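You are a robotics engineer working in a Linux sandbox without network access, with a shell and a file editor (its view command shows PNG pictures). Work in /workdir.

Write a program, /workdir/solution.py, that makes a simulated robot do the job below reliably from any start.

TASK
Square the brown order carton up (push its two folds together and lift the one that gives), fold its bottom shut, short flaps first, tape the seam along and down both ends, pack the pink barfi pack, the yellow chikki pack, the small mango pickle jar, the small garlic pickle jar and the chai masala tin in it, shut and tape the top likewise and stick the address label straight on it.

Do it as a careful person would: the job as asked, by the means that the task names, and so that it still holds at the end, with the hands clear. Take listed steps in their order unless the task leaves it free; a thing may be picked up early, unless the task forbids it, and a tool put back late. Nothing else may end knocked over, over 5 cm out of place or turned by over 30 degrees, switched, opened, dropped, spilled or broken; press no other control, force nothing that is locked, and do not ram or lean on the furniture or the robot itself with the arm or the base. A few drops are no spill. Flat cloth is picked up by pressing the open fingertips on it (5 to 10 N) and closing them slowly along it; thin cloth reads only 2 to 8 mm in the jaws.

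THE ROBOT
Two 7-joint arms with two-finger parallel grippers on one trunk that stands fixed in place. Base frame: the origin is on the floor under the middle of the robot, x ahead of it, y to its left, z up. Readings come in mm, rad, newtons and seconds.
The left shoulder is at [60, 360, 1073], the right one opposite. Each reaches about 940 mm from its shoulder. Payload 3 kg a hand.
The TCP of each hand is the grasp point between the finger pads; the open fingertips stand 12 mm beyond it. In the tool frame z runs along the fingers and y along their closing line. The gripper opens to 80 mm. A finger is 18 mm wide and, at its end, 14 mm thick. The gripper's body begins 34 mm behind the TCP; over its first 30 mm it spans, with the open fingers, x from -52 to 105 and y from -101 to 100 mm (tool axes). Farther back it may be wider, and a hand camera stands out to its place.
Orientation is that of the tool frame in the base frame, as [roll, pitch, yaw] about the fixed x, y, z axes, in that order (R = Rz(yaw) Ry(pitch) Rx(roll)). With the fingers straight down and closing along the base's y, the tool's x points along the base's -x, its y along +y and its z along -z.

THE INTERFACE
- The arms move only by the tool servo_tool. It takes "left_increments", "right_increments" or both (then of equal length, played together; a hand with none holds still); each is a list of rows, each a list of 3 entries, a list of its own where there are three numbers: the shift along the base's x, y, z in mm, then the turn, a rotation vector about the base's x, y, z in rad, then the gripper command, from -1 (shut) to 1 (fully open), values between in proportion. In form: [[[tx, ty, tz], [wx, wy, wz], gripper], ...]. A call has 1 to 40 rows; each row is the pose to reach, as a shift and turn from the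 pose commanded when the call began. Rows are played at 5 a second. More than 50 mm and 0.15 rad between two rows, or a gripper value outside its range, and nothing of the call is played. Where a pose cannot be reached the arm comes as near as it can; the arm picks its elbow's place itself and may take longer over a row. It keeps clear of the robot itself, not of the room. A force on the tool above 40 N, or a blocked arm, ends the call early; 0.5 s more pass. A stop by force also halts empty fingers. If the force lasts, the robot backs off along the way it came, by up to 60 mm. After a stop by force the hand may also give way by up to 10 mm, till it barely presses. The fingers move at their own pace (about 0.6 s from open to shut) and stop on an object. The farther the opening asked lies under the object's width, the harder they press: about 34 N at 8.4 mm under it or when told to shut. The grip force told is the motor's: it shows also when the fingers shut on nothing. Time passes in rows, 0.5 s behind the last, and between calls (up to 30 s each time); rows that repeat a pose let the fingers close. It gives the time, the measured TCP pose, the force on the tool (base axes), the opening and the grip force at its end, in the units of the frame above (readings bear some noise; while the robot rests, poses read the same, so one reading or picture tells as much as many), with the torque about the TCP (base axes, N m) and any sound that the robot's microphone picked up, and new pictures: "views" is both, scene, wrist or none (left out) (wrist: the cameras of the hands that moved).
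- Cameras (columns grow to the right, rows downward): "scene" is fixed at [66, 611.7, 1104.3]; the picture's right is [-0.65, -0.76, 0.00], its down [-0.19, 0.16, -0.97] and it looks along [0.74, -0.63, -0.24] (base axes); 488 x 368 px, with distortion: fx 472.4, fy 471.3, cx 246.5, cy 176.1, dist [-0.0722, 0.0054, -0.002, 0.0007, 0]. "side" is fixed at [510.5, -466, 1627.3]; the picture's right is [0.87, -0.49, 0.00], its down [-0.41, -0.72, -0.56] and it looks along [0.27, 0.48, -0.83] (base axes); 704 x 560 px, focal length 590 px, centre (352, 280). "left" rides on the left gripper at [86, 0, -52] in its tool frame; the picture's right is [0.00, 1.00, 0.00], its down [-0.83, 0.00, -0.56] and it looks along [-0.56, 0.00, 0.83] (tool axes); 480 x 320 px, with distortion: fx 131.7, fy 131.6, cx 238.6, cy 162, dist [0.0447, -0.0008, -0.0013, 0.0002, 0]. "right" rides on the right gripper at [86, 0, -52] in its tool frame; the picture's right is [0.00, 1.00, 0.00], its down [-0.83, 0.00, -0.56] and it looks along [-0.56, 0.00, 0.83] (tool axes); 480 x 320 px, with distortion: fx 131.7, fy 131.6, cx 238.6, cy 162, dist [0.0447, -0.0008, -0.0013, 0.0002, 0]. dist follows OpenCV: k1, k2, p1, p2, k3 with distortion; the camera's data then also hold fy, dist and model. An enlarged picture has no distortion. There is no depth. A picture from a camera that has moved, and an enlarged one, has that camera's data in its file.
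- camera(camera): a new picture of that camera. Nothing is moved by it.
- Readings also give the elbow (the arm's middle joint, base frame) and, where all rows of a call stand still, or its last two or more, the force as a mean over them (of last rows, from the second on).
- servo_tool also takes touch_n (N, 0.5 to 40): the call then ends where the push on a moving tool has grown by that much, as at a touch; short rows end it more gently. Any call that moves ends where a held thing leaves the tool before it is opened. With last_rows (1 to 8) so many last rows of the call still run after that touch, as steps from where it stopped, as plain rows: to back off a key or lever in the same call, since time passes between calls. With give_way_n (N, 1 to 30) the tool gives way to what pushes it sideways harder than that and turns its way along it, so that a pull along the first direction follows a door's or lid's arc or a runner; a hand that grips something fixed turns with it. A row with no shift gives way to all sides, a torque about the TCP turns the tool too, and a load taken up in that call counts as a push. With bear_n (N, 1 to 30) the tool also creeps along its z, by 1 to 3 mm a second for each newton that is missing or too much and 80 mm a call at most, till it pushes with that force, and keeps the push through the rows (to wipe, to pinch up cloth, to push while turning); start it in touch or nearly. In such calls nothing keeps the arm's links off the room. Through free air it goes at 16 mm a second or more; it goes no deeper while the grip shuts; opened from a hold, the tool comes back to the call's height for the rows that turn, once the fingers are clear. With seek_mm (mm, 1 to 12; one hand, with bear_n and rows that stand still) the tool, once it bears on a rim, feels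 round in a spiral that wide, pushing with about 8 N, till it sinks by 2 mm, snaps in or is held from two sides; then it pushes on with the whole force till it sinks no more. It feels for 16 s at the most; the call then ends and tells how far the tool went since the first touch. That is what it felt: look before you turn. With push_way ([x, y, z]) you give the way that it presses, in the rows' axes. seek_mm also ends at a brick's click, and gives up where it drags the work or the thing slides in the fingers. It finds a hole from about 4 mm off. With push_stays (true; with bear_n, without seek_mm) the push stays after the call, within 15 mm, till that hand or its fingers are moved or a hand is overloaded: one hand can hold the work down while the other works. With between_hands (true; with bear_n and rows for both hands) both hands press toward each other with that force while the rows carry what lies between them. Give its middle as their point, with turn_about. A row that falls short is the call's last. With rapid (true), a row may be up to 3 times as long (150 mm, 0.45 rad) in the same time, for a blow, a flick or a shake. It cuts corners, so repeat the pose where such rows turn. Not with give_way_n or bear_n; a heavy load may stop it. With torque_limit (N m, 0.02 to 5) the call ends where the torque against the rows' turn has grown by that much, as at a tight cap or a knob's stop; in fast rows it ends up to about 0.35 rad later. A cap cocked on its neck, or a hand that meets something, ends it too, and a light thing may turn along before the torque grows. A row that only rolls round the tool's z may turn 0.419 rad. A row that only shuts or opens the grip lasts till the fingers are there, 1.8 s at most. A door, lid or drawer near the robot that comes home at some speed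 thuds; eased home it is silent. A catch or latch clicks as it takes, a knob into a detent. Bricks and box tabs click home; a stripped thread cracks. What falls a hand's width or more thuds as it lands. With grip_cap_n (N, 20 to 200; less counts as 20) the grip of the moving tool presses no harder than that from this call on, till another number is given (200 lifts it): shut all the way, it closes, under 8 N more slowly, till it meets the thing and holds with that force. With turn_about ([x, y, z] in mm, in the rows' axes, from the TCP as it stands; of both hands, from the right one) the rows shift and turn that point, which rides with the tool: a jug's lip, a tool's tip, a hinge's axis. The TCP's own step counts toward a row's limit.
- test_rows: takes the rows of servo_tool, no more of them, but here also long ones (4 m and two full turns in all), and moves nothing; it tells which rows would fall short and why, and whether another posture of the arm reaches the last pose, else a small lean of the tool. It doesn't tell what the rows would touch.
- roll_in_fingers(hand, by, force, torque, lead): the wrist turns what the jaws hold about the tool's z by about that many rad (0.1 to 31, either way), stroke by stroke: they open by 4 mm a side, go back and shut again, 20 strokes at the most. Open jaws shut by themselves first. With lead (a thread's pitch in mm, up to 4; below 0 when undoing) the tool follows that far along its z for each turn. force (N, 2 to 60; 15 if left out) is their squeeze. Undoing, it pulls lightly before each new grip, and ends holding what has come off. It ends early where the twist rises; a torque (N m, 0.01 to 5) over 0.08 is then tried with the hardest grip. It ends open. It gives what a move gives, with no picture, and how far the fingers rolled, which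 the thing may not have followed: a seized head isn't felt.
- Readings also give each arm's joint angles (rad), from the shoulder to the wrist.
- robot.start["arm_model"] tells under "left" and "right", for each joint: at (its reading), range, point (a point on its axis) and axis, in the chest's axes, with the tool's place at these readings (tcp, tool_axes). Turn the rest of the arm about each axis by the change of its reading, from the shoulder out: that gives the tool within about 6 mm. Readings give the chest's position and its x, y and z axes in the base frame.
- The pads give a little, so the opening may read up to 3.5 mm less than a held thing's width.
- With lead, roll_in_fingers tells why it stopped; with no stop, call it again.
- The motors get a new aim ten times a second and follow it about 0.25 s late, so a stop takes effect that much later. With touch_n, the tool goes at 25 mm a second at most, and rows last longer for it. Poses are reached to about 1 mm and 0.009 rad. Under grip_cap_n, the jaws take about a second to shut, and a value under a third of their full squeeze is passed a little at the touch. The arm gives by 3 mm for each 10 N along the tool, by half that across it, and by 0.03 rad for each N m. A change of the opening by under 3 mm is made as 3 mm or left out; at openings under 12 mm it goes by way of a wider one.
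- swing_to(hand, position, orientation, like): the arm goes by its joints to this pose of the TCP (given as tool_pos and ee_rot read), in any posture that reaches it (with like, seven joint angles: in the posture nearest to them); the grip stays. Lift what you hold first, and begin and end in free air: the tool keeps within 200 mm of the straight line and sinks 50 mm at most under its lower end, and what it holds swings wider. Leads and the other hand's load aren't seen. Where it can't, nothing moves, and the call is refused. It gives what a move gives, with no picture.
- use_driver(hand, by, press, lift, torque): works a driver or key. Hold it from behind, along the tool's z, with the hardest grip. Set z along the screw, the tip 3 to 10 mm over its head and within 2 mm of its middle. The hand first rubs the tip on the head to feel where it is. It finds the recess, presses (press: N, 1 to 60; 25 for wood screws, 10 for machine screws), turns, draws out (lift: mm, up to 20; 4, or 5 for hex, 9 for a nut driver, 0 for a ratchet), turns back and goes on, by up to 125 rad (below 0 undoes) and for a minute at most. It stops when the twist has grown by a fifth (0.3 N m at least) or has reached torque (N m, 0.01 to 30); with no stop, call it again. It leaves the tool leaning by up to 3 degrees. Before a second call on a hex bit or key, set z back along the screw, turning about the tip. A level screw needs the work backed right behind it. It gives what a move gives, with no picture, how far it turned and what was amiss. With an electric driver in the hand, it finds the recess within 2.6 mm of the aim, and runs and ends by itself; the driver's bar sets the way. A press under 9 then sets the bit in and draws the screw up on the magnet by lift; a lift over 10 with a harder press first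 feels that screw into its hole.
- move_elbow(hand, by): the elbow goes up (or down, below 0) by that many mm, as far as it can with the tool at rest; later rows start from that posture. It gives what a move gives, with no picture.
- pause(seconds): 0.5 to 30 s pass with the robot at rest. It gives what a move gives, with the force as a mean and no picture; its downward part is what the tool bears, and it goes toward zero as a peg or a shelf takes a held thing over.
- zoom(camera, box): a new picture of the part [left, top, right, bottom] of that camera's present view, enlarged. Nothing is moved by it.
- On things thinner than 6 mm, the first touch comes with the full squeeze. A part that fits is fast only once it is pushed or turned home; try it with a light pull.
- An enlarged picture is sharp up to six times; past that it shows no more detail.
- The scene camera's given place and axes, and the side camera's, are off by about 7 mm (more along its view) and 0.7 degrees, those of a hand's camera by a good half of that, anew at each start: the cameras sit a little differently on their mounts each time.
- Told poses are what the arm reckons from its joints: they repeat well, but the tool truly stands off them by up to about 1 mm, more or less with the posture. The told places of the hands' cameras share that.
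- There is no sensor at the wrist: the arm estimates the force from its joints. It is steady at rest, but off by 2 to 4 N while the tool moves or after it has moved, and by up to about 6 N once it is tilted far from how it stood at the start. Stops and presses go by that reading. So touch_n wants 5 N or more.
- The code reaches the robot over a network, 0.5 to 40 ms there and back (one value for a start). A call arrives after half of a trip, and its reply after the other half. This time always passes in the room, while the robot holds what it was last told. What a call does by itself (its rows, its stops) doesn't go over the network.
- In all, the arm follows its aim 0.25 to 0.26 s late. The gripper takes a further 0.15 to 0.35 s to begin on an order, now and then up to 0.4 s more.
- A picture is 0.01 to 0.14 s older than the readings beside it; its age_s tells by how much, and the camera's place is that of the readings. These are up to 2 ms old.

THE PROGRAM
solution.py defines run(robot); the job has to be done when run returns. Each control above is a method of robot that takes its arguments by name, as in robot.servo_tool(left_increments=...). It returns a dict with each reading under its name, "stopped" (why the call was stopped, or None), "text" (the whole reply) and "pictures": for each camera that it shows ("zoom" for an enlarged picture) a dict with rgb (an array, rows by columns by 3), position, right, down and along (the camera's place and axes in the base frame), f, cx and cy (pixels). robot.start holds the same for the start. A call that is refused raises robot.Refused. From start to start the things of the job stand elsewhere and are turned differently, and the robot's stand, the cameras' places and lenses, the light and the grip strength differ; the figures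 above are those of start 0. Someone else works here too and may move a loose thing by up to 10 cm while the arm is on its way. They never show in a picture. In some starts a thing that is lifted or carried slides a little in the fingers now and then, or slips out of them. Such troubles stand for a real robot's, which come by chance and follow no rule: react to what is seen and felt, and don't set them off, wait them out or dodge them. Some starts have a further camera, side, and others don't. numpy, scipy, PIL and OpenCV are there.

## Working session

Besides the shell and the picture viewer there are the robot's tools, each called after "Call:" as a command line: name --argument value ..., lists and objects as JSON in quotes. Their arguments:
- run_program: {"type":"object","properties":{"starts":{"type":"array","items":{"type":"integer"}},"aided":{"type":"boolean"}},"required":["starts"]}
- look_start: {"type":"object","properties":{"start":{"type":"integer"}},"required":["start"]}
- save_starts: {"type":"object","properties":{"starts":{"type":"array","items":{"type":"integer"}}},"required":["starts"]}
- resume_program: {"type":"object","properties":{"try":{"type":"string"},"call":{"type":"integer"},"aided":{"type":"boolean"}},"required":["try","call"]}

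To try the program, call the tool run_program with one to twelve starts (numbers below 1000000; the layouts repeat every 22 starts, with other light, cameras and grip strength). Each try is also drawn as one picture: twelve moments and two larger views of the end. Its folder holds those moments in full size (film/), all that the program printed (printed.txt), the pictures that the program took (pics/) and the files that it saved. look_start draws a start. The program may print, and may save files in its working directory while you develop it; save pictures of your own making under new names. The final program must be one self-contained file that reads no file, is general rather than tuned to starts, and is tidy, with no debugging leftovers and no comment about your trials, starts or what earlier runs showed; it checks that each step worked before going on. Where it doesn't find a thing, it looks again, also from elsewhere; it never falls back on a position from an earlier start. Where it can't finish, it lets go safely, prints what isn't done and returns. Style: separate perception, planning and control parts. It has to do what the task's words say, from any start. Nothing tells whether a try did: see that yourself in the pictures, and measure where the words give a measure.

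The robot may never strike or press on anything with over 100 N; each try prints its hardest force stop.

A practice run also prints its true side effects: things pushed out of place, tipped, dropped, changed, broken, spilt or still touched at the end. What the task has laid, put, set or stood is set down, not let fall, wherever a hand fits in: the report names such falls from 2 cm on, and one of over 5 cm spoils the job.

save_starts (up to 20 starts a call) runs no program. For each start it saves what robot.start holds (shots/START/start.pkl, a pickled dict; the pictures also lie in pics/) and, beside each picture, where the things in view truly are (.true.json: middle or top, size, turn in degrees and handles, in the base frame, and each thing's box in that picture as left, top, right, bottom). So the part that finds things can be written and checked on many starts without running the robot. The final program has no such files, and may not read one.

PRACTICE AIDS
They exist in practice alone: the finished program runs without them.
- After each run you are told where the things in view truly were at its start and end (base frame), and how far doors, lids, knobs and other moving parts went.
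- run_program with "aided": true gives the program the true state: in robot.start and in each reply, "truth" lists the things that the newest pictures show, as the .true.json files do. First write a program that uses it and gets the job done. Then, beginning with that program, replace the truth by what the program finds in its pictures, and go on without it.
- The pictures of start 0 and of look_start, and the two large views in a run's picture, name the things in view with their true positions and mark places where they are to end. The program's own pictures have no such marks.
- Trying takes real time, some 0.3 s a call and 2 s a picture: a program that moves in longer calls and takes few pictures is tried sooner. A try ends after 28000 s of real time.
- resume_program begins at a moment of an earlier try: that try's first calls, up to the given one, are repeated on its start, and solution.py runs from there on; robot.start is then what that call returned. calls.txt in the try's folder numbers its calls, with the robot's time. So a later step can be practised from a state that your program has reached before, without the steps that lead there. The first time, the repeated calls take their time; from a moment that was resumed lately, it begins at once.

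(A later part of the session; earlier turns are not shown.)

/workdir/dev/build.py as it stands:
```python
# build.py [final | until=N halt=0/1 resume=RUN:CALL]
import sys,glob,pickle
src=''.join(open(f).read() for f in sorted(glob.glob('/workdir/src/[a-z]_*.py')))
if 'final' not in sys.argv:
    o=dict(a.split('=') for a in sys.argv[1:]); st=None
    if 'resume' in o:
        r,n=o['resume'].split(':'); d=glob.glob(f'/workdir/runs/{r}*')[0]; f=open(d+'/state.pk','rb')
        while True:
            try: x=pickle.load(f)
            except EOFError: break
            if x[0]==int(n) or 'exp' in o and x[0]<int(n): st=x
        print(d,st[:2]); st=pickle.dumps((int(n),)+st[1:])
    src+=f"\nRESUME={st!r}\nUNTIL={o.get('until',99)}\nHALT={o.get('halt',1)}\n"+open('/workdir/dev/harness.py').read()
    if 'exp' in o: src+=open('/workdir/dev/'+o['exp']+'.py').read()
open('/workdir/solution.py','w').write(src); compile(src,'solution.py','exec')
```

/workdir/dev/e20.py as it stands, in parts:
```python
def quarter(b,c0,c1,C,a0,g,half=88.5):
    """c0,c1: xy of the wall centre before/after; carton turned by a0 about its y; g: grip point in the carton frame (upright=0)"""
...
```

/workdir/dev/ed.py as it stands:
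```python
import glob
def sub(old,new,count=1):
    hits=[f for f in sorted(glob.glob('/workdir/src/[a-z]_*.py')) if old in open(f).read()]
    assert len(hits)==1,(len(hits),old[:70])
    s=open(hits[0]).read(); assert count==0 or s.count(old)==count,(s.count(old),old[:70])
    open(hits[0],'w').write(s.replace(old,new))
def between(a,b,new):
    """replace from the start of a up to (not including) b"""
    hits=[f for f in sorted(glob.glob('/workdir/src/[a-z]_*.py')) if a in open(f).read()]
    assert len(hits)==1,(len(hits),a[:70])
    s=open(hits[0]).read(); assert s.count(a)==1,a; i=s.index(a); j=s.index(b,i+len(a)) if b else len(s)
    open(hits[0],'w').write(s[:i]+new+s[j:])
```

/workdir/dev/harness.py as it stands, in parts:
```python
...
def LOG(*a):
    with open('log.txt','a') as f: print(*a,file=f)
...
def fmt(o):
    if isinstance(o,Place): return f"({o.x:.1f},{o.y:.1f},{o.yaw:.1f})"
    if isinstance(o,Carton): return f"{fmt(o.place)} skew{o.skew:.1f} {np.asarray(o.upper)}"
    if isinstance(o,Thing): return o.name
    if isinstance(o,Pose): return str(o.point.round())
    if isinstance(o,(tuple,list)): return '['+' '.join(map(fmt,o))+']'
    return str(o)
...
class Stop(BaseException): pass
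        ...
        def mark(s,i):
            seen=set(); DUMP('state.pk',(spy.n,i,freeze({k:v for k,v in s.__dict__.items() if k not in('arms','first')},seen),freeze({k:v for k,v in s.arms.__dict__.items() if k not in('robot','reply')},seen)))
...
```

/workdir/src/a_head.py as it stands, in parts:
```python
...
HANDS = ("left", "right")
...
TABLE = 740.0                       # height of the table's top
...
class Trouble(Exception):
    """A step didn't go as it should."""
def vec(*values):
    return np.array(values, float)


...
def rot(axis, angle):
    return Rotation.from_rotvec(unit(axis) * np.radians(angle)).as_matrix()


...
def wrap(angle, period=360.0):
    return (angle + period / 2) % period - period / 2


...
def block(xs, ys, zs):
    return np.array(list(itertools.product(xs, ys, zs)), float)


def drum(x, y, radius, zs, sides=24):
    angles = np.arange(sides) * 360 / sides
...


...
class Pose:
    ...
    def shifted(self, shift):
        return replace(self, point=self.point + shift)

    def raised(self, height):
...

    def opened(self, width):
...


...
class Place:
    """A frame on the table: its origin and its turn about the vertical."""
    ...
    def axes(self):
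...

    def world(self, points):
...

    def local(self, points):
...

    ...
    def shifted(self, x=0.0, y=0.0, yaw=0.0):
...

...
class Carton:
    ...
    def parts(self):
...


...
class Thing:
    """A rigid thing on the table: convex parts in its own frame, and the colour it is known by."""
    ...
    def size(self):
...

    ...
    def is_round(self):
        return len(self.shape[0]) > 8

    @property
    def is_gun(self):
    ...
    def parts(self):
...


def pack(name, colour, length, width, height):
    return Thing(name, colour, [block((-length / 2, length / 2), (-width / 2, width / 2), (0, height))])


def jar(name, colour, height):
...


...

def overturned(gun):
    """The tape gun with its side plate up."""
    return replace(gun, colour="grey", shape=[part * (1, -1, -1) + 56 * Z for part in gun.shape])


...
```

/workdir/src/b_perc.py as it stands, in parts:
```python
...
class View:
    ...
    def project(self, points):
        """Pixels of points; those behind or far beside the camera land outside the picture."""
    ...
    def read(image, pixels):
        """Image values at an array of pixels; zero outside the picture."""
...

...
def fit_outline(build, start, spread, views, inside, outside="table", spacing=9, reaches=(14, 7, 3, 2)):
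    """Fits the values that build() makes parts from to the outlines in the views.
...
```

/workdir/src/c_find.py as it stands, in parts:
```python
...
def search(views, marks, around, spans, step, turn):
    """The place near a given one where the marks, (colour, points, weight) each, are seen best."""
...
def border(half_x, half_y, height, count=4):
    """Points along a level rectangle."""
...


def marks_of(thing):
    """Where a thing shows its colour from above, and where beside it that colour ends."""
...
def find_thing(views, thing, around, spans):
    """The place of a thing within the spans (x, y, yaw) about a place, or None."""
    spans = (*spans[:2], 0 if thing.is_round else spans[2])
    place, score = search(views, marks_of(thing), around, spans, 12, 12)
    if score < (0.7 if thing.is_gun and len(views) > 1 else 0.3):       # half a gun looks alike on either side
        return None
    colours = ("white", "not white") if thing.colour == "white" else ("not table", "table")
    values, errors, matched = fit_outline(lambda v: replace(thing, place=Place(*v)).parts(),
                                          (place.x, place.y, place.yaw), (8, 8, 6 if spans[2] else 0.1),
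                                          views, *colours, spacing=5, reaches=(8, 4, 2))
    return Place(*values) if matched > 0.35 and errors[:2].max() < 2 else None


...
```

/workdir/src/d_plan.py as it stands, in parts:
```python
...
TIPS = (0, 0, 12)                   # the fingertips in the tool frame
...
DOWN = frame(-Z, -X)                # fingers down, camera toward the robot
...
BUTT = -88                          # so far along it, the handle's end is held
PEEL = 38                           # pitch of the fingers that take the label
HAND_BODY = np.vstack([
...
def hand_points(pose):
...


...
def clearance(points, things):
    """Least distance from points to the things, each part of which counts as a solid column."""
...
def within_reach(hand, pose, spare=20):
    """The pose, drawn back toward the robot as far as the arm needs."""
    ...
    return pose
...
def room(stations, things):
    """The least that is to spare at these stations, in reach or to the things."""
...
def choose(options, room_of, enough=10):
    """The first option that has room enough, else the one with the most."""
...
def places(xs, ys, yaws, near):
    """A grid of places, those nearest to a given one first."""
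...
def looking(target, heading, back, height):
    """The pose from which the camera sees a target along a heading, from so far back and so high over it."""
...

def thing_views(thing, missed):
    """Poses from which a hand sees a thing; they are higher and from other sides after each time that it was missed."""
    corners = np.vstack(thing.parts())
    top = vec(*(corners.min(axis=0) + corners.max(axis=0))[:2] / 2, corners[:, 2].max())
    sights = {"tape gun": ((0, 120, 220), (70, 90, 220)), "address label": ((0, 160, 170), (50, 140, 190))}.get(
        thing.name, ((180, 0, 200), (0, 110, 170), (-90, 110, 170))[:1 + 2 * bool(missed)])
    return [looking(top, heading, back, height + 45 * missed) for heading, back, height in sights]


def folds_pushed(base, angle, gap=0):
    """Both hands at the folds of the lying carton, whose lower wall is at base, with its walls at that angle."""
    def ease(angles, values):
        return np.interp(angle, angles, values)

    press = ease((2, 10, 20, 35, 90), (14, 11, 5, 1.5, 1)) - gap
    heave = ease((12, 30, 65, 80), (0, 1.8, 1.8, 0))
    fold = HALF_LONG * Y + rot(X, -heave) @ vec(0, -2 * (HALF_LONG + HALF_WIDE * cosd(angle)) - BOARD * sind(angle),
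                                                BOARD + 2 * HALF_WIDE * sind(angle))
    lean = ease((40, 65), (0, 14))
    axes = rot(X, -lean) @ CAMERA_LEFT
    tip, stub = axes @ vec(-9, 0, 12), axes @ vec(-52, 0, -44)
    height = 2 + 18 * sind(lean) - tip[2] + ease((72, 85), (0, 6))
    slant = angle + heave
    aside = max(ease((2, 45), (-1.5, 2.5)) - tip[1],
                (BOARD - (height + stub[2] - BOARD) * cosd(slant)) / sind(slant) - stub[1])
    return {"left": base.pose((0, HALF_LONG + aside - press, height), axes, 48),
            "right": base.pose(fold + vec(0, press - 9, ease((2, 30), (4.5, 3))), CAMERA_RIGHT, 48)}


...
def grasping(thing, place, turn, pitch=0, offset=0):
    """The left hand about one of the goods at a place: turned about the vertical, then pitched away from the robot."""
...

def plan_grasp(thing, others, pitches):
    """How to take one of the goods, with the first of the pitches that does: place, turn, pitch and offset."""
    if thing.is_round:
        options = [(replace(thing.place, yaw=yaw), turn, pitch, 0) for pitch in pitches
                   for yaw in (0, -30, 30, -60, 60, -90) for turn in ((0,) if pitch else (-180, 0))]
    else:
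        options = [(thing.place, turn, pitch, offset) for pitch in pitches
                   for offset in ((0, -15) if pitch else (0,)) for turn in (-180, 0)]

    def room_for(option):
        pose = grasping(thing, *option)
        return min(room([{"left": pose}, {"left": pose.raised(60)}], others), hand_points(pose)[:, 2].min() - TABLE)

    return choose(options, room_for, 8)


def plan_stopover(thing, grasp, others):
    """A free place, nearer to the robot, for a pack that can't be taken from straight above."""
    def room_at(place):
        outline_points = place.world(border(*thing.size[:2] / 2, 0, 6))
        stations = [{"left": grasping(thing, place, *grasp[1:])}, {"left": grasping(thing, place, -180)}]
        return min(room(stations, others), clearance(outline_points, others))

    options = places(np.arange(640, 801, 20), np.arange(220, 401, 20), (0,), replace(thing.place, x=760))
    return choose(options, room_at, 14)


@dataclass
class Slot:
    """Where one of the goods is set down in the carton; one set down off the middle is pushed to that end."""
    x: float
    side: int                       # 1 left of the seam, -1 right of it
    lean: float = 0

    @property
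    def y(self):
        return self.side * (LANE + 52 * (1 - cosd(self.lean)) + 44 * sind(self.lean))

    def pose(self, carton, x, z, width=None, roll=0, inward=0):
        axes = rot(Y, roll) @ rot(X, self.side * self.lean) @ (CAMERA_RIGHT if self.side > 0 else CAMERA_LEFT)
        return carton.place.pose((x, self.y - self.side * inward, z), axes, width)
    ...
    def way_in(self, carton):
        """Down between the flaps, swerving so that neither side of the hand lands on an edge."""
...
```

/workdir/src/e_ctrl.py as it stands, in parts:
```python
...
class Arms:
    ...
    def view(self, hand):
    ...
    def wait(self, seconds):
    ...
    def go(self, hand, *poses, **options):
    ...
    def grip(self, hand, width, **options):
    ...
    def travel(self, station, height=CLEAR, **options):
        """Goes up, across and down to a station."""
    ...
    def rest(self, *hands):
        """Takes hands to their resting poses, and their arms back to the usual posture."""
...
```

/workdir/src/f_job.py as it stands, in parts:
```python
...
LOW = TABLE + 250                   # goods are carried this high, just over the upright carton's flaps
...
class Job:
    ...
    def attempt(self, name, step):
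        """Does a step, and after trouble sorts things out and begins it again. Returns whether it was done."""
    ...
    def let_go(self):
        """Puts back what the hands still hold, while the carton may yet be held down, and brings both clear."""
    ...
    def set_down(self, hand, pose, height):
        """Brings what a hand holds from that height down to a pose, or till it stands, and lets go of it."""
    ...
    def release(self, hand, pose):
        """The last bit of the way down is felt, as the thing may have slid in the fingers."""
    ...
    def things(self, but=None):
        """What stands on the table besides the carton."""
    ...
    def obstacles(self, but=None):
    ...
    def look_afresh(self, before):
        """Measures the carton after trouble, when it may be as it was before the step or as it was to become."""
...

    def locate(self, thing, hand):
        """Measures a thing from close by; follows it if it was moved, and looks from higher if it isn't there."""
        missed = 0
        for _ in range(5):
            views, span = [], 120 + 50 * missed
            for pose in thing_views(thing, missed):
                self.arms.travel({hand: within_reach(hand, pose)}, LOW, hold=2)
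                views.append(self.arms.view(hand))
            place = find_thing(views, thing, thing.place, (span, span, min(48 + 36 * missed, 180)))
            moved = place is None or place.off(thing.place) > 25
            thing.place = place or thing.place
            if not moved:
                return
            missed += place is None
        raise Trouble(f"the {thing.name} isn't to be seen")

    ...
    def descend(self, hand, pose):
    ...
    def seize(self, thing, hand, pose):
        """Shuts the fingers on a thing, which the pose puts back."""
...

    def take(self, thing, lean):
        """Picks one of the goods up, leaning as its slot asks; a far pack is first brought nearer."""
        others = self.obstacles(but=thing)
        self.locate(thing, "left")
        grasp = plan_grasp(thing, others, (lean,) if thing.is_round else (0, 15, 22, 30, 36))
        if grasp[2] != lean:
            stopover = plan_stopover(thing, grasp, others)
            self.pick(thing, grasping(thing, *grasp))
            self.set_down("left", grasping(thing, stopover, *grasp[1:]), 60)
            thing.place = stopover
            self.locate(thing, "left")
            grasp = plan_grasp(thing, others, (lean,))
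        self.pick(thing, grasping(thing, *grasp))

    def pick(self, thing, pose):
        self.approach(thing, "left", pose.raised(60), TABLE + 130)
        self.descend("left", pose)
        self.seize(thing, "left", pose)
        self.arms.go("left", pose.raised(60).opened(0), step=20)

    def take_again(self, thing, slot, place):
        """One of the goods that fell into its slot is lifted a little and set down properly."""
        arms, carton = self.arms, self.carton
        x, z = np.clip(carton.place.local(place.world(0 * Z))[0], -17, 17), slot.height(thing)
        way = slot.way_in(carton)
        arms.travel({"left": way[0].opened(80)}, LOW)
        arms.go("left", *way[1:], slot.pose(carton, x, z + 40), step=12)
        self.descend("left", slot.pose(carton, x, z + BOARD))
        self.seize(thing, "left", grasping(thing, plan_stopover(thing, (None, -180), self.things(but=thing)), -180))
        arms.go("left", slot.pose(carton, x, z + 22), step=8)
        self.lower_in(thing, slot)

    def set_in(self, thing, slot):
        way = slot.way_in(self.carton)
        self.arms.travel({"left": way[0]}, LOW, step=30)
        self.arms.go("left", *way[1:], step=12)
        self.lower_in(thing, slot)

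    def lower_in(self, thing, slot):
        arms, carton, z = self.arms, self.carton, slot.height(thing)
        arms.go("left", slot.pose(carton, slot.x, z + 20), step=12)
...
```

Call:
resume_program --try "095_start27" --call 213 --aided true

```text
start 27: the program ran to its end; ended at 738 s after 87 calls; force stops 0; side effects: order garlic was dropped, not set down; order chikki was dropped, not set down; order chai was dropped, not set down; order mango was dropped, not set down; order barfi was dropped, not set down; yellow chikki pack was let fall 21 cm into its place; picture: runs/097_start27/film.png
truly, at the start (base frame, mm): brown order carton middle [722.0, 62.0, 742.0], turned -87.0 degrees; pink barfi pack middle [788.0, 357.0, 758.0], turned 7.0 degrees; brown order carton inside top [678.0, 60.0, 828.0], turned -87.0 degrees; yellow chikki pack middle [899.0, 223.0, 755.0], turned -20.0 degrees; small mango pickle jar middle [659.0, 239.0, 761.0], turned -73.0 degrees; small garlic pickle jar middle [633.0, 341.0, 761.0], turned -88.0 degrees; chai masala tin middle [750.0, 252.0, 761.0], turned -93.0 degrees; address label middle [911.0, -274.0, 815.0], turned -82.0 degrees; brown order carton back bottom flap middle [637.0, -113.0, 752.0], turned to 0.0 degrees (shut 90.0, open 0.0); brown order carton right bottom flap middle [642.0, -147.0, 745.0], turned to -0.0 degrees (shut 90.0, open 0.0); brown order carton left bottom flap middle [630.0, 92.0, 749.0], turned to 0.0 degrees (shut 90.0, open 0.0); brown order carton back wall middle [730.0, -108.0, 752.0], turned to 178.0 degrees (shut 90.0, open 0.0); brown order carton front bottom flap middle [628.0, 57.0, 742.0], turned to 0.0 degrees (shut 90.0, open 0.0); brown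 order carton left wall middle [720.0, 97.0, 749.0], turned to 2.0 degrees (shut 90.0, open 0.0); brown order carton back top flap middle [824.0, -103.0, 752.0], turned to 0.0 degrees (shut 90.0, open 0.0); brown order carton left top flap middle [810.0, 101.0, 749.0], turned to 0.0 degrees (shut 90.0, open 0.0)
truly, at the end (base frame, mm): brown order carton middle [604.0, -178.0, 792.0], turned 157.0 degrees; pink barfi pack middle [729.0, 91.0, 767.0], turned -6.0 degrees; brown order carton inside top [639.0, -99.0, 748.0], turned 157.0 degrees; yellow chikki pack middle [866.0, 1.0, 765.0], turned 36.0 degrees; small mango pickle jar middle [795.0, 35.0, 761.0], turned 132.0 degrees; small garlic pickle jar middle [624.0, 42.0, 767.0], turned -162.0 degrees; chai masala tin middle [621.0, 107.0, 761.0], turned 167.0 degrees; address label middle [911.0, -274.0, 815.0], turned -82.0 degrees; brown order carton front top flap middle [605.0, -178.0, 886.0], turned to 0.1 degrees (shut 90.0, open 0.0); brown order carton back top flap middle [672.0, -20.0, 886.0], turned to 1.3 degrees (shut 90.0, open 0.0); brown order carton left top flap middle [751.0, -147.0, 882.0], turned to 0.0 degrees (shut 90.0, open 0.0); brown order carton right top flap middle [527.0, -50.0, 882.0], turned to 0.3 degrees (shut 90.0, open 0.0); brown order carton back wall middle [673.0, -19.0, 792.0], turned to 90.3 degrees (shut 90.0, open 0.0); brown order carton left wall middle [751.0, -147.0, 792.0], turned to 89.7 degrees (shut 90.0, open 0.0); brown order carton right wall middle [527.0, -50.0, 792.0], turned to 89.7 degrees (shut 90.0, open 0.0); brown order carton front bottom flap middle [622.0, -139.0, 742.0], turned to 90.1 degrees (shut 90.0, open 0.0)
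truly, parts that move: brown order carton back bottom flap turns from 90 (shut) to 0 (open) degrees: 0 at the start, 0 to 90.1 on the way, 90.1 at the end; brown order carton right bottom flap turns from 90 (shut) to 0 (open) degrees: -0 at the start, -0 to 89.9 on the way, 89.9 at the end; brown order carton left bottom flap turns from 90 (shut) to 0 (open) degrees: 0 at the start, 0 to 89.9 on the way, 89.9 at the end; brown order carton back wall turns from 90 (shut) to 0 (open) degrees: 178 at the start, 90.3 to 178 on the way, 90.3 at the end; brown order carton front bottom flap turns from 90 (shut) to 0 (open) degrees: 0 at the start, 0 to 90.1 on the way, 90.1 at the end; brown order carton left wall turns from 90 (shut) to 0 (open) degrees: 2 at the start, 2 to 89.7 on the way, 89.7 at the end; brown order carton back top flap turns from 90 (shut) to 0 (open) degrees: 0 at the start, 0 to 1.5 on the way, 1.3 at the end; brown order carton left top flap turns from 90 (shut) to 0 (open) degrees: 0 at the start, 0 to 0 on the way, 0 at the end
```

```bash
cd /workdir/dev; grep -v "^#\|^  " ../runs/097*/log.txt | sed 's/array//g' | cut -c1-330; python3 mont.py 097 2 640 -2:
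```

```text
chai masala tin [('pink barfi p', ([-55., 435.,  18.]), 0), ('yellow chikk', ([101., 358.,  15.]), 0), ('small mango ', ([-124.,  274.,   21.]), 0), ('small garlic', ([-190.,  356.,   21.]), 0), ('chai masala ', ([-62., 131.,  21.]), 180)]
mango pickle jar [('pink barfi p', ([-55., 435.,  18.]), 0), ('yellow chikk', ([101., 358.,  15.]), 0), ('small mango ', ([ 61., 137.,  21.]), 180), ('small garlic', ([-190.,  356.,   21.]), 0), ('chai masala ', ([-62., 131.,  21.]), 180)]
barfi pack [('pink barfi p', ([  6., 140.,  52.]), 90), ('yellow chikk', ([101., 358.,  15.]), 0), ('small mango ', ([ 66., 137.,  21.]), 180), ('small garlic', ([-190.,  356.,   21.]), 0), ('chai masala ', ([-82., 131.,  21.]), 180)]
chikki pack [('pink barfi p', ([ -1., 141.,  50.]), 90), ('yellow chikk', ([163., 142.,  25.]), 90), ('small mango ', ([ 66., 137.,  21.]), 180), ('small garlic', ([-190.,  356.,   21.]), 0), ('chai masala ', ([-83., 131.,  21.]), 180)]
garlic pickle jar [('pink barfi p', ([  1., 168.,  27.]), 90), ('yellow chikk', ([163., 142.,  25.]), 90), ('small mango ', ([ 84., 144.,  21.]), 180), ('small garlic', ([-74.,  80.,  27.]), 90), ('chai masala ', ([-104.,  138.,   21.]), 180)]
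== end #300 t738
/workdir/runs/097_start27 2
```

View /tmp/a.png

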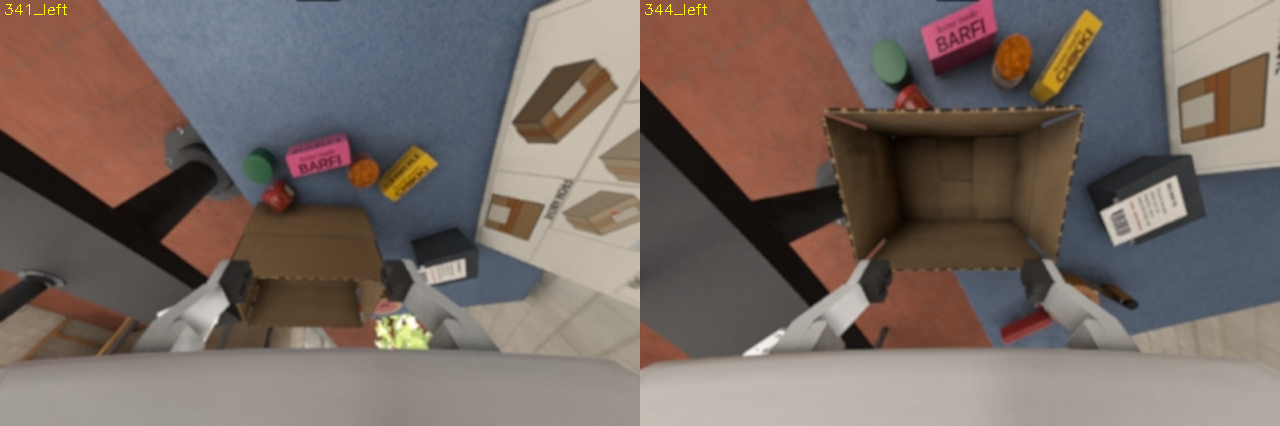

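```bash
cd /workdir/dev; python3 - <<'E'
from ed import *
# ---- shapes
sub('''        return len(self.shape[0]) > 8

''','''        return len(self.shape[0]) > 8 and np.isclose(*self.size[:2])

    @property
    def is_tipped(self):
        """Each of the goods should stand on its broadest face."""
        return self.size[2] > min(self.size)

''')
sub('''def pack(name, colour, length, width, height):
    return Thing(name, colour, [block((-length / 2, length / 2), (-width / 2, width / 2), (0, height))])
''','''def cuboid(length, width, height):
    return block((-length / 2, length / 2), (-width / 2, width / 2), (0, height))


def pack(name, colour, *size):
    return Thing(name, colour, [cuboid(*size)])
''')
sub('''def overturned(gun):''','''def lies(thing):
    """One of the goods as it should stand, and in the other ways that it can lie."""
    low, middle, high = sorted(thing.size.round(3))
    if len(thing.shape[0]) > 8:
        standing = drum(0, 0, high / 2, (0, low))
        shapes = standing, standing[:, ::-1] + vec(-low, 0, high) / 2
    else:
        shapes = cuboid(high, middle, low), cuboid(low, middle, high), cuboid(high, low, middle)
    return [replace(thing, shape=[shape]) for shape in shapes]


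def overturned(gun):''')
# ---- perception
sub('''    colours = ("white", "not white") if thing.colour == "white" else ("not table", "table")
    values, errors, matched = fit_outline(lambda v: replace(thing, place=Place(*v)).parts(),
                                          (place.x, place.y, place.yaw), (8, 8, 6 if spans[2] else 0.1),
                                          views, *colours, spacing=5, reaches=(8, 4, 2))
    return Place(*values) if matched > 0.35 and errors[:2].max() < 2 else None
''','''    matched, found = fit_thing(views, replace(thing, place=place), (8, 8, 6 if spans[2] else 0.1), (8, 4, 2))
    return found.place if matched > 0.35 else None


def fit_thing(views, thing, spread, reaches):
    """The share of a thing's outline that can be matched near its place, and the thing as it then lies."""
    colours = ("white", "not white") if thing.colour == "white" else ("not table", "table")
    values, errors, matched = fit_outline(lambda v: replace(thing, place=Place(*v)).parts(),
                                          (*thing.place.xy, thing.place.yaw), spread, views, *colours, 5, reaches)
    return matched * (errors[:2].max() < 2), replace(thing, place=Place(*values))


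def find_fallen(views, thing, span):
    """One of the goods as it lies after a fall, so far from its place at the most; or None."""
    spots = [search(views, marks_of(lie), thing.place, (span, span, 0 if lie.is_round else 84), 12, 12) for lie in lies(thing)]
    spot, score = max(spots, key=lambda spot: spot[1])
    if score < 0.2:
        return None
    guesses = [replace(lie, place=replace(spot, yaw=thing.place.yaw + wrap(spot.yaw - thing.place.yaw + turn, 180)))
               for lie in lies(thing) for turn in range(0, 1 if lie.is_round else 180, 30)]
    matched, found = max((fit_thing(views, guess, (15, 15, 15), (16, 8, 4, 2)) for guess in guesses), key=lambda fit: fit[0])
    return found if matched > 0.35 else None


def lid_is_up(view, jar):
    """A lid bears pale print; a jar's bottom doesn't."""
    spots = block(np.arange(-18, 19), np.arange(-18, 19), [jar.size[2]])
    pixels = view.project(jar.place.world(spots[np.hypot(*spots.T[:2]) < 19]))
    weakest = view.read(view.rgb, pixels).min(axis=1) + 4
    return np.percentile(weakest, 97) > 1.6 * np.median(weakest)
''')
# ---- planning
between('def thing_views(thing, missed):','def folds_pushed','''def thing_views(hand, thing, others, missed=0, fallen=False):
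    """Poses from which a hand sees a thing; they are higher and from other sides after each time that it was missed."""
    corners = np.vstack(thing.parts())
    top = vec(*(corners.min(axis=0) + corners.max(axis=0))[:2] / 2, corners[:, 2].max())
    sights = {"tape gun": ((0, 120, 220), (70, 90, 220)), "address label": ((0, 160, 170), (50, 140, 190))}.get(
        thing.name, ((180, 0, 200), (-35, 130, 150), (-150, 130, 150))[:3 if missed or fallen else 1])
    poses = [looking(top, heading, back, height + 45 * missed) for heading, back, height in sights]
    return [choose((within_reach(hand, pose.raised(up)) for up in range(0, 200, 15)),
                   lambda pose: clearance(hand_points(pose), others), 20) for pose in poses]


''')
between('def plan_grasp(thing, others, pitches):','@dataclass\nclass Slot','''def plan_grasp(thing, others, pitches):
    """How to take one of the goods, with the first of the pitches that does: place, turn, pitch and offset."""
    if thing.is_round:
        options = [(replace(thing.place, yaw=yaw), turn, pitch, 0) for pitch in pitches
                   for yaw in (0, -30, 30, -60, 60, -90, -115) for turn in ((0,) if pitch else (-180, 0))]
    else:
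        place = replace(thing.place, yaw=wrap(thing.place.yaw + 35, 180) - 35)
        options = [(place, turn, pitch, offset) for pitch in pitches
                   for offset in ((0, -15) if pitch and thing.size[0] > 80 else (0,)) for turn in (-180, 0)]

    def room_for(option):
        pose = grasping(thing, *option)
        return min(room([{"left": pose}, {"left": pose.raised(60)}], others), hand_points(pose)[:, 2].min() - TABLE)

    return choose(options, room_for, 8)


def plan_stopover(thing, others, poses_at, first=()):
    """A free place on the table for one of the goods, with room for the poses that the left hand is to take there."""
    def room_at(place):
        outline_points = place.world(border(*np.full(2, max(thing.size) / 2) if thing.is_tipped else thing.size[:2] / 2, 0, 6))
        return min(room([{"left": pose} for pose in poses_at(place)], others), clearance(outline_points, others))

    return choose([*first, *places(np.arange(620, 801, 20), np.arange(180, 421, 20), (0,), replace(thing.place, x=760))],
                  room_at, 14)


def tumbling(thing, place):
    """The left hand's way that takes one of the goods by an upper edge, and sets it down turned by a quarter."""
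    length, width, height = thing.size
    back, down = (side / 2 if np.isclose(side, width) else min(side / 3, 22) for side in (length, height))
    spots = ((back - length / 2, height - down, 57), (back - length / 2, 110, 57), (height / 2 - down, 110, -33),
             (height / 2 - down, length - back + 20, -33), (height / 2 - down, length - back, -33))
    return [place.pose((x, 0, z), rot(Y, -pitch) @ rot(Z, -180) @ DOWN, width + 22) for x, z, pitch in spots]


def plan_pull(thing, others):
    """The shut fingertips on one of the goods that is hemmed in, and where they draw it."""
    def way(heading):
        place = replace(thing.place, yaw=heading)
        return [place.pose((x, 0, thing.size[2]), rot(Y, -36) @ DOWN, 0, TIPS) for x in (0, -70)]

    def room_for(heading):
        start, end = way(heading)
        moved = np.vstack(thing.parts()) + end.point - start.point
        return min(room([{"left": start}, {"left": end}], others), clearance(moved, others) - 30)

    return way(choose((-110, -80, -140, -50, -20, 10, 40), room_for, 8))


''')
# ---- job
between('''            views, span = [], 120 + 50 * missed''','''            moved = place is None''','''            views, span = self.views_of(thing, hand, missed), 120 + 50 * missed
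            place = find_thing(views, thing, thing.place, (span, span, min(48 + 36 * missed, 180)))
''')
sub('''    def locate(self, thing, hand):''','''    def views_of(self, thing, hand, missed, fallen=False):
        views = []
        for pose in thing_views(hand, thing, self.obstacles(but=thing), missed, fallen):
            self.arms.travel({hand: pose}, LOW, hold=2)
            views.append(self.arms.view(hand))
        return views

    def locate(self, thing, hand):''')
between('''    def take(self, thing, lean):''','''    def pick(self''','''    def take(self, thing, lean):
        """Picks one of the goods up, leaning as its slot asks; where it can't be taken so, it is first moved."""
        others = self.obstacles(but=thing)
        if thing in self.strays:
            self.stand_right(thing)
        self.locate(thing, "left")
        grasp = plan_grasp(thing, others, (lean, *PITCHES))
        if grasp[2] != lean:
            self.move(thing, grasp, lambda place: [grasping(thing, place, 0 if lean else -180, lean)])
            self.locate(thing, "left")
            grasp = plan_grasp(thing, others, (lean,))
        self.pick(thing, grasping(thing, *grasp))

    def move(self, thing, grasp, next_poses):
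        """Sets one of the goods down at a place where the hand has room for its next poses."""
        place = plan_stopover(thing, self.obstacles(but=thing), lambda at: [grasping(thing, at, *grasp[1:]), *next_poses(at)])
        self.pick(thing, grasping(thing, *grasp))
        self.set_down("left", grasping(thing, place, *grasp[1:]), 60)
        thing.place = place

    def make_out(self, thing):
        """Finds one of the goods that has fallen, however it lies. Returns whether it is the right way up."""
        missed = 0
        for _ in range(5):
            views = self.views_of(thing, "left", missed, fallen=True)
            found, before = find_fallen(views, thing, 180 + 60 * missed), thing.place
            missed += found is None
            if found:
                thing.shape, thing.place = found.shape, found.place
                if np.linalg.norm(found.place.xy - before.xy) < 30:
                    return lid_is_up(views[0], thing) if thing.is_round else not thing.is_tipped
        raise Trouble(f"the {thing.name} isn't to be seen")

    def stand_right(self, thing):
        """Gets one of the goods that fell beside the carton free, and the right way up."""
        x, y, _ = self.carton.place.local(thing.place.world(0 * Z))
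        thing.place = replace(self.carton.place.shifted(x, max(y, 135)), yaw=thing.place.yaw)
        for _ in range(10):
            upright, others = self.make_out(thing), self.obstacles(but=thing)
            try:
                grasp = plan_grasp(thing, others, PITCHES)
            except Trouble:
                self.pull_free(thing)
                continue
            if upright:
                self.strays.remove(thing)
                return
            if abs(thing.place.yaw) < 15 and room([{"left": pose} for pose in tumbling(thing, thing.place)], others) > 5:
                self.tumble(thing)
            else:
                self.move(thing, grasp, lambda place: tumbling(thing, place))
        raise Trouble(f"the {thing.name} can't be stood up")

    def pull_free(self, thing):
        arms, (start, end) = self.arms, plan_pull(thing, self.obstacles(but=thing))
        arms.travel({"left": start.raised(30)}, LOW)
        arms.go("left", start.raised(-6), step=3, hold=1, touch_n=8)
        drawn = arms.aim["left"].shifted(end.point - start.point)
        arms.go("left", drawn, step=6, hold=1)
        arms.go("left", drawn.raised(40), step=15)
        thing.place = Place(*(thing.place.xy + (end.point - start.point)[:2]), thing.place.yaw)

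    def tumble(self, thing):
        arms, (start, *way, end) = self.arms, tumbling(thing, thing.place)
        arms.travel({"left": start.raised(60)}, LOW)
        self.descend("left", start)
        self.seize(thing, "left", start)
        arms.go("left", *(pose.opened(0) for pose in way), step=15, turn=6)
        self.release("left", end)
        arms.go("left", arms.aim["left"].raised(60), step=15)

''')
sub('''        self.seize(thing, "left", grasping(thing, plan_stopover(thing, (None, -180), self.things(but=thing)), -180))
''','''        free = plan_stopover(thing, self.obstacles(but=thing), lambda at: [grasping(thing, at, -180)])
        self.seize(thing, "left", grasping(thing, free, -180))
''')
sub('''        self.arms.travel({"left": way[0]}, LOW, step=30)
        self.arms.go("left", *way[1:], step=12)
        self.lower_in''','''        self.arms.travel({"left": way[0].shifted((150 - slot.y) * self.carton.place.axes[:, 1])}, LOW, step=30)
        self.arms.go("left", way[0], step=30)
        self.arms.go("left", *way[1:], step=12)
        self.lower_in''')
sub('''    def set_in(self, thing, slot):
''','''    def set_in(self, thing, slot):
        """It comes in over the middle of the left wall, where the hand can get at it again if it falls."""
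''')
sub('''PEEL = 38  ''','''PITCHES = (0, 15, 22, 30, 36)       # of the fingers that take one of the goods
PEEL = 38  ''')
sub('''def plan_stopover(thing, others, poses_at, first=()):''','''def plan_stopover(thing, others, poses_at):''')
between('''        outline_points = place.world(border(*np.full''','''def tumbling''','''        outline_points = place.world(border(max(thing.size[[0, 2]]) / 2, thing.size[1] / 2, 0, 6))
        return min(room([{"left": pose} for pose in poses_at(place)], others), clearance(outline_points, others))

    return choose(places(np.arange(620, 801, 20), np.arange(180, 421, 20), (0,), replace(thing.place, x=760)), room_at, 14)


''')
E
cat > x10.py <<'E'
DROPS=((0,96),(0,108),(0,112),(0,104),(0,80))
def experiment(j):
    a=j.arms; a.rest(*HANDS)
    for x,y in DROPS:
        thing,slot=j.packing[0]; c=j.carton
        j.take(thing,slot.lean)
        p=slot.way_in(c)[0]; q=lambda yy:replace(p,point=c.place.world((x,yy,250)))
        a.travel({'left':q(y)},LOW,step=30,hold=2)
        try: a.grip('left',80)
        except Trouble as t: LOG('!!',t)
        a.wait(2); a.grip('left',0); j.let_go(); j.look_afresh(c); j.mark(10+5-len(j.packing)); LOG('== dropped',thing.name,a.robot.n)
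        if not j.attempt('pack',j.pack_next): return
E
python3 - <<'E'
s=open('/workdir/dev/harness.py').read()
s=s.replace("    if isinstance(o,Thing): return o.name","    if isinstance(o,Thing): return o.name+(f' {o.size.round()}{fmt(o.place)}' if o.name!='tape gun' and o.place else '')")
open('/workdir/dev/harness.py','w').write(s)
E
python3 build.py resume=095_start27:213 exp=x10
```

```text
/workdir/runs/095_start27 (213, 10)
```

Call:
resume_program --try "095_start27" --call 213 --aided true

```text
start 27: the program ran to its end; ended at 2862 s after 1323 calls; force stops 1, the hardest at 40 N; side effects: none; picture: runs/098_start27/film.png
truly, at the start (base frame, mm): brown order carton middle [722.0, 62.0, 742.0], turned -87.0 degrees; pink barfi pack middle [788.0, 357.0, 758.0], turned 7.0 degrees; brown order carton inside top [678.0, 60.0, 828.0], turned -87.0 degrees; yellow chikki pack middle [899.0, 223.0, 755.0], turned -20.0 degrees; small mango pickle jar middle [659.0, 239.0, 761.0], turned -73.0 degrees; small garlic pickle jar middle [633.0, 341.0, 761.0], turned -88.0 degrees; chai masala tin middle [750.0, 252.0, 761.0], turned -93.0 degrees; address label middle [911.0, -274.0, 815.0], turned -82.0 degrees; brown order carton back bottom flap middle [637.0, -113.0, 752.0], turned to 0.0 degrees (shut 90.0, open 0.0); brown order carton right bottom flap middle [642.0, -147.0, 745.0], turned to -0.0 degrees (shut 90.0, open 0.0); brown order carton left bottom flap middle [630.0, 92.0, 749.0], turned to 0.0 degrees (shut 90.0, open 0.0); brown order carton back wall middle [730.0, -108.0, 752.0], turned to 178.0 degrees (shut 90.0, open 0.0); brown order carton front bottom flap middle [628.0, 57.0, 742.0], turned to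 0.0 degrees (shut 90.0, open 0.0); brown order carton left wall middle [720.0, 97.0, 749.0], turned to 2.0 degrees (shut 90.0, open 0.0); brown order carton back top flap middle [824.0, -103.0, 752.0], turned to 0.0 degrees (shut 90.0, open 0.0); brown order carton left top flap middle [810.0, 101.0, 749.0], turned to 0.0 degrees (shut 90.0, open 0.0)
truly, at the end (base frame, mm): brown order carton middle [622.0, -143.0, 792.0], turned 156.0 degrees; pink barfi pack middle [788.0, 357.0, 758.0], turned 7.0 degrees; yellow chikki pack middle [899.0, 223.0, 755.0], turned -20.0 degrees; small mango pickle jar middle [659.0, 239.0, 761.0], turned -73.0 degrees; small garlic pickle jar middle [633.0, 341.0, 761.0], turned -88.0 degrees; chai masala tin middle [700.0, 401.0, 761.0], turned 98.0 degrees; address label middle [911.0, -274.0, 815.0], turned -82.0 degrees; brown order carton front top flap middle [622.0, -143.0, 886.0], turned to 0.1 degrees (shut 90.0, open 0.0); brown order carton back top flap middle [692.0, 15.0, 886.0], turned to 1.4 degrees (shut 90.0, open 0.0); brown order carton back wall middle [692.0, 16.0, 792.0], turned to 90.3 degrees (shut 90.0, open 0.0); red tape gun middle [732.0, -469.0, 769.0], turned 9.0 degrees; brown order carton left top flap middle [769.0, -113.0, 882.0], turned to 0.0 degrees (shut 90.0, open 0.0); brown order carton right top flap middle [546.0, -15.0, 882.0], turned to 0.3 degrees (shut 90.0, open 0.0); brown order carton back bottom flap middle [675.0, -24.0, 742.0], turned to 90.1 degrees (shut 90.0, open 0.0); brown order carton right wall middle [546.0, -15.0, 792.0], turned to 89.7 degrees (shut 90.0, open 0.0)
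truly, parts that move: brown order carton back bottom flap turns from 90 (shut) to 0 (open) degrees: 0 at the start, 0 to 90.1 on the way, 90.1 at the end; brown order carton right bottom flap turns from 90 (shut) to 0 (open) degrees: -0 at the start, -0 to 89.9 on the way, 89.9 at the end; brown order carton left bottom flap turns from 90 (shut) to 0 (open) degrees: 0 at the start, 0 to 89.9 on the way, 89.9 at the end; brown order carton back wall turns from 90 (shut) to 0 (open) degrees: 178 at the start, 90.3 to 178 on the way, 90.3 at the end; brown order carton front bottom flap turns from 90 (shut) to 0 (open) degrees: 0 at the start, 0 to 90.1 on the way, 90.1 at the end; brown order carton left wall turns from 90 (shut) to 0 (open) degrees: 2 at the start, 2 to 89.7 on the way, 89.7 at the end; brown order carton back top flap turns from 90 (shut) to 0 (open) degrees: 0 at the start, 0 to 1.4 on the way, 1.4 at the end; brown order carton left top flap turns from 90 (shut) to 0 (open) degrees: 0 at the start, 0 to 0 on the way, 0 at the end
Trouble in trying to pack: the chai masala tin can't be stood up
Trouble in trying to pack: the chai masala tin can't be stood up
Trouble in trying to pack: stopped in row 1 (left hand): the force on the tool passed its limit at 40 N (the readings are from after the stop); the commanded pose is now the measured one
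Trouble in trying to pack: the chai masala tin can't be stood up
Trouble in trying to pack: the chai masala tin can't be stood up
Trouble in trying to pack: the chai masala tin can't be stood up
Trouble in trying to pack: the chai masala tin can't be stood up
```

```bash
cd /workdir/dev; grep "== \|find_fallen\|!!\|plan_pull\|plan_stop\|tumble\|pull_free" ../runs/098*/log.txt | sed 's/array//g; s/  */ /g; s/| pics//' | cut -c1-210 | head -70
```

```text
== dropped chai masala tin 237
 find_fallen chai masala tin [54. 54. 42.](713.2,58.9,-0.0) -> chai masala tin [54. 54. 42.](701.3,43.5,-0.1) | [701.0, 45.0, 761.0]y-22.0t180  [242, 245, 248] 0.5s
 plan_stopover -> (700.0,400.0,0.0) 0.2s
 find_fallen chai masala tin [54. 54. 42.](700.0,400.0,0.0) -> chai masala tin [54. 54. 42.](700.6,399.2,0.1) | [700.0, 400.0, 761.0]y93.0t180  [260, 263, 266] 0.6s
 plan_stopover -> (700.0,400.0,0.0) 0.3s
 find_fallen chai masala tin [54. 54. 42.](700.0,400.0,0.0) -> chai masala tin [54. 54. 42.](699.8,399.9,-38.7) | [699.0, 400.0, 761.0]y93.0t180  [278, 281, 284] 0.6s
 plan_stopover -> (700.0,400.0,0.0) 0.2s
 find_fallen chai masala tin [54. 54. 42.](700.0,400.0,0.0) -> chai masala tin [54. 54. 42.](700.0,399.7,-37.9) | [699.0, 400.0, 761.0]y93.0t180  [296, 299, 302] 0.7s
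 plan_stopover -> (700.0,400.0,0.0) 0.2s
 find_fallen chai masala tin [54. 54. 42.](700.0,400.0,0.0) -> chai masala tin [54. 54. 42.](700.3,400.4,-0.3) | [699.0, 400.0, 761.0]y93.0t180  [314, 317, 320] 0.6s
 plan_stopover -> (700.0,400.0,0.0) 0.3s
 find_fallen chai masala tin [54. 54. 42.](700.0,400.0,0.0) -> chai masala tin [54. 54. 42.](699.3,399.9,-38.3) | [699.0, 400.0, 761.0]y93.0t180  [332, 335, 338] 0.6s
 plan_stopover -> (700.0,400.0,0.0) 0.3s
 find_fallen chai masala tin [54. 54. 42.](700.0,400.0,0.0) -> chai masala tin [54. 54. 42.](699.9,400.0,-38.7) | [699.0, 401.0, 761.0]y93.0t180  [350, 353, 356] 0.6s
 plan_stopover -> (700.0,400.0,0.0) 0.3s
 find_fallen chai masala tin [54. 54. 42.](700.0,400.0,0.0) -> chai masala tin [54. 54. 42.](700.2,400.0,-39.6) | [699.0, 400.0, 761.0]y93.0t180  [368, 371, 374] 0.6s
 plan_stopover -> (700.0,400.0,0.0) 0.2s
 find_fallen chai masala tin [54. 54. 42.](700.0,400.0,0.0) -> chai masala tin [54. 54. 42.](700.1,400.0,-38.9) | [700.0, 400.0, 761.0]y93.0t180  [386, 389, 392] 0.5s
 plan_stopover -> (700.0,400.0,0.0) 0.3s
 find_fallen chai masala tin [54. 54. 42.](700.0,400.0,0.0) -> chai masala tin [54. 54. 42.](699.8,400.1,-38.6) | [699.0, 401.0, 761.0]y93.0t180  [404, 407, 410] 0.5s
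 plan_stopover -> (700.0,400.0,0.0) 0.2s
 find_fallen chai masala tin [54. 54. 42.](700.0,400.0,0.0) -> chai masala tin [54. 54. 42.](699.7,400.3,-38.5) | [699.0, 401.0, 761.0]y93.0t180  [435, 438, 441] 0.6s
 plan_stopover -> (700.0,400.0,0.0) 0.3s
 find_fallen chai masala tin [54. 54. 42.](700.0,400.0,0.0) -> chai masala tin [54. 54. 42.](700.5,400.6,0.2) | [700.0, 401.0, 761.0]y93.0t180  [453, 456, 459] 0.7s
 plan_stopover -> (700.0,400.0,0.0) 0.3s
 find_fallen chai masala tin [54. 54. 42.](700.0,400.0,0.0) -> chai masala tin [54. 54. 42.](699.6,400.3,-38.7) | [699.0, 401.0, 761.0]y93.0t180  [471, 474, 477] 0.5s
 plan_stopover -> (700.0,400.0,0.0) 0.2s
 find_fallen chai masala tin [54. 54. 42.](700.0,400.0,0.0) -> chai masala tin [54. 54. 42.](701.1,400.9,0.7) | [700.0, 401.0, 761.0]y93.0t180  [489, 492, 495] 0.6s
 plan_stopover -> (700.0,400.0,0.0) 0.3s
 find_fallen chai masala tin [54. 54. 42.](700.0,400.0,0.0) -> chai masala tin [54. 54. 42.](699.9,400.6,-38.8) | [699.0, 401.0, 761.0]y93.0t180  [507, 510, 513] 0.6s
 plan_stopover -> (700.0,400.0,0.0) 0.3s
 find_fallen chai masala tin [54. 54. 42.](700.0,400.0,0.0) -> chai masala tin [54. 54. 42.](700.4,400.9,0.2) | [700.0, 401.0, 761.0]y93.0t180  [525, 528, 531] 0.6s
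 plan_stopover -> (700.0,400.0,0.0) 0.3s
 find_fallen chai masala tin [54. 54. 42.](700.0,400.0,0.0) -> chai masala tin [54. 54. 42.](698.9,400.4,-38.9) | [698.0, 401.0, 761.0]y93.0t180  [543, 546, 549] 0.7s
 plan_stopover -> (700.0,400.0,0.0) 0.3s
 find_fallen chai masala tin [54. 54. 42.](700.0,400.0,0.0) -> chai masala tin [54. 54. 42.](699.9,401.0,-38.8) | [699.0, 401.0, 761.0]y93.0t180  [561, 564, 567] 0.6s
 plan_stopover -> (700.0,400.0,0.0) 0.2s
 find_fallen chai masala tin [54. 54. 42.](700.0,400.0,0.0) -> chai masala tin [54. 54. 42.](700.2,400.8,0.2) | [700.0, 401.0, 761.0]y93.0t180  [579, 582, 585] 0.6s
 plan_stopover -> (700.0,400.0,0.0) 0.3s
 find_fallen chai masala tin [54. 54. 42.](700.0,400.0,0.0) -> chai masala tin [54. 54. 42.](699.9,400.4,-39.5) | [700.0, 401.0, 761.0]y94.0t180  [597, 600, 603] 0.6s
 plan_stopover -> (700.0,400.0,0.0) 0.2s
 find_fallen chai masala tin [54. 54. 42.](700.0,400.0,0.0) -> chai masala tin [54. 54. 42.](700.7,400.6,-38.8) | [700.0, 401.0, 761.0]y94.0t180  [628, 631, 634] 0.5s
 plan_stopover -> (700.0,400.0,0.0) 0.2s
 find_fallen chai masala tin [54. 54. 42.](700.0,400.0,0.0) -> chai masala tin [54. 54. 42.](699.8,399.7,-38.7) | [699.0, 400.0, 761.0]y94.0t180  [646, 649, 652] 0.5s
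 plan_stopover -> (700.0,400.0,0.0) 0.3s
 find_fallen chai masala tin [54. 54. 42.](700.0,400.0,0.0) -> chai masala tin [54. 54. 42.](701.0,400.0,0.3) | [700.0, 400.0, 761.0]y94.0t180  [664, 667, 670] 0.6s
 plan_stopover -> (700.0,400.0,0.0) 0.3s
 find_fallen chai masala tin [54. 54. 42.](700.0,400.0,0.0) -> chai masala tin [54. 54. 42.](699.8,399.9,0.4) | [699.0, 400.0, 761.0]y94.0t180  [682, 685, 688] 0.7s
 plan_stopover -> (700.0,400.0,0.0) 0.3s
 find_fallen chai masala tin [54. 54. 42.](700.0,400.0,0.0) -> chai masala tin [54. 54. 42.](699.5,400.0,0.3) | [699.0, 400.0, 761.0]y94.0t180  [700, 703, 706] 0.7s
 plan_stopover -> (700.0,400.0,0.0) 0.3s
 find_fallen chai masala tin [54. 54. 42.](700.0,400.0,0.0) -> chai masala tin [54. 54. 42.](698.9,402.4,-1.8) | [698.0, 403.0, 761.0]y94.0t180  [718, 721, 724] 0.6s
 plan_stopover -> (700.0,400.0,0.0) 0.3s
 find_fallen chai masala tin [54. 54. 42.](700.0,400.0,0.0) -> chai masala tin [54. 54. 42.](699.5,400.7,0.2) | [699.0, 401.0, 761.0]y94.0t180  [736, 739, 742] 0.7s
 plan_stopover -> (700.0,400.0,0.0) 0.3s
 find_fallen chai masala tin [54. 54. 42.](700.0,400.0,0.0) -> chai masala tin [54. 54. 42.](699.8,403.4,-1.8) | [699.0, 404.0, 761.0]y94.0t180  [754, 757, 760] 0.6s
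 plan_stopover -> (700.0,400.0,0.0) 0.3s
 find_fallen chai masala tin [54. 54. 42.](699.8,403.4,-1.8) -> chai masala tin [54. 54. 42.](700.1,402.5,38.8) | [700.0, 403.0, 761.0]y94.0t180  [780, 783, 786] 0.6s
 plan_stopover -> (700.0,400.0,0.0) 0.3s
 find_fallen chai masala tin [54. 54. 42.](700.0,400.0,0.0) -> chai masala tin [54. 54. 42.](700.0,400.2,-38.3) | [699.0, 401.0, 761.0]y94.0t180  [798, 801, 804] 0.6s
 plan_stopover -> (700.0,400.0,0.0) 0.2s
 find_fallen chai masala tin [54. 54. 42.](700.0,400.0,0.0) -> chai masala tin [54. 54. 42.](700.2,400.0,-38.7) | [700.0, 400.0, 761.0]y94.0t180  [816, 819, 822] 0.6s
 plan_stopover -> (700.0,400.0,0.0) 0.3s
 find_fallen chai masala tin [54. 54. 42.](700.0,400.0,0.0) -> chai masala tin [54. 54. 42.](699.9,400.4,0.3) | [699.0, 400.0, 761.0]y94.0t180  [834, 837, 840] 0.6s
 plan_stopover -> (700.0,400.0,0.0) 0.3s
 find_fallen chai masala tin [54. 54. 42.](700.0,400.0,0.0) -> chai masala tin [54. 54. 42.](698.9,400.4,-39.4) | [699.0, 401.0, 761.0]y95.0t180  [852, 855, 858] 0.6s
 plan_stopover -> (700.0,400.0,0.0) 0.3s
 find_fallen chai masala tin [54. 54. 42.](700.0,400.0,0.0) -> chai masala tin [54. 54. 42.](700.1,400.4,-38.9) | [700.0, 401.0, 761.0]y95.0t180  [870, 873, 876] 0.6s
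 plan_stopover -> (700.0,400.0,0.0) 0.2s
 find_fallen chai masala tin [54. 54. 42.](700.0,400.0,0.0) -> chai masala tin [54. 54. 42.](700.1,400.3,-38.6) | [700.0, 401.0, 761.0]y95.0t180  [888, 891, 894] 0.4s
```

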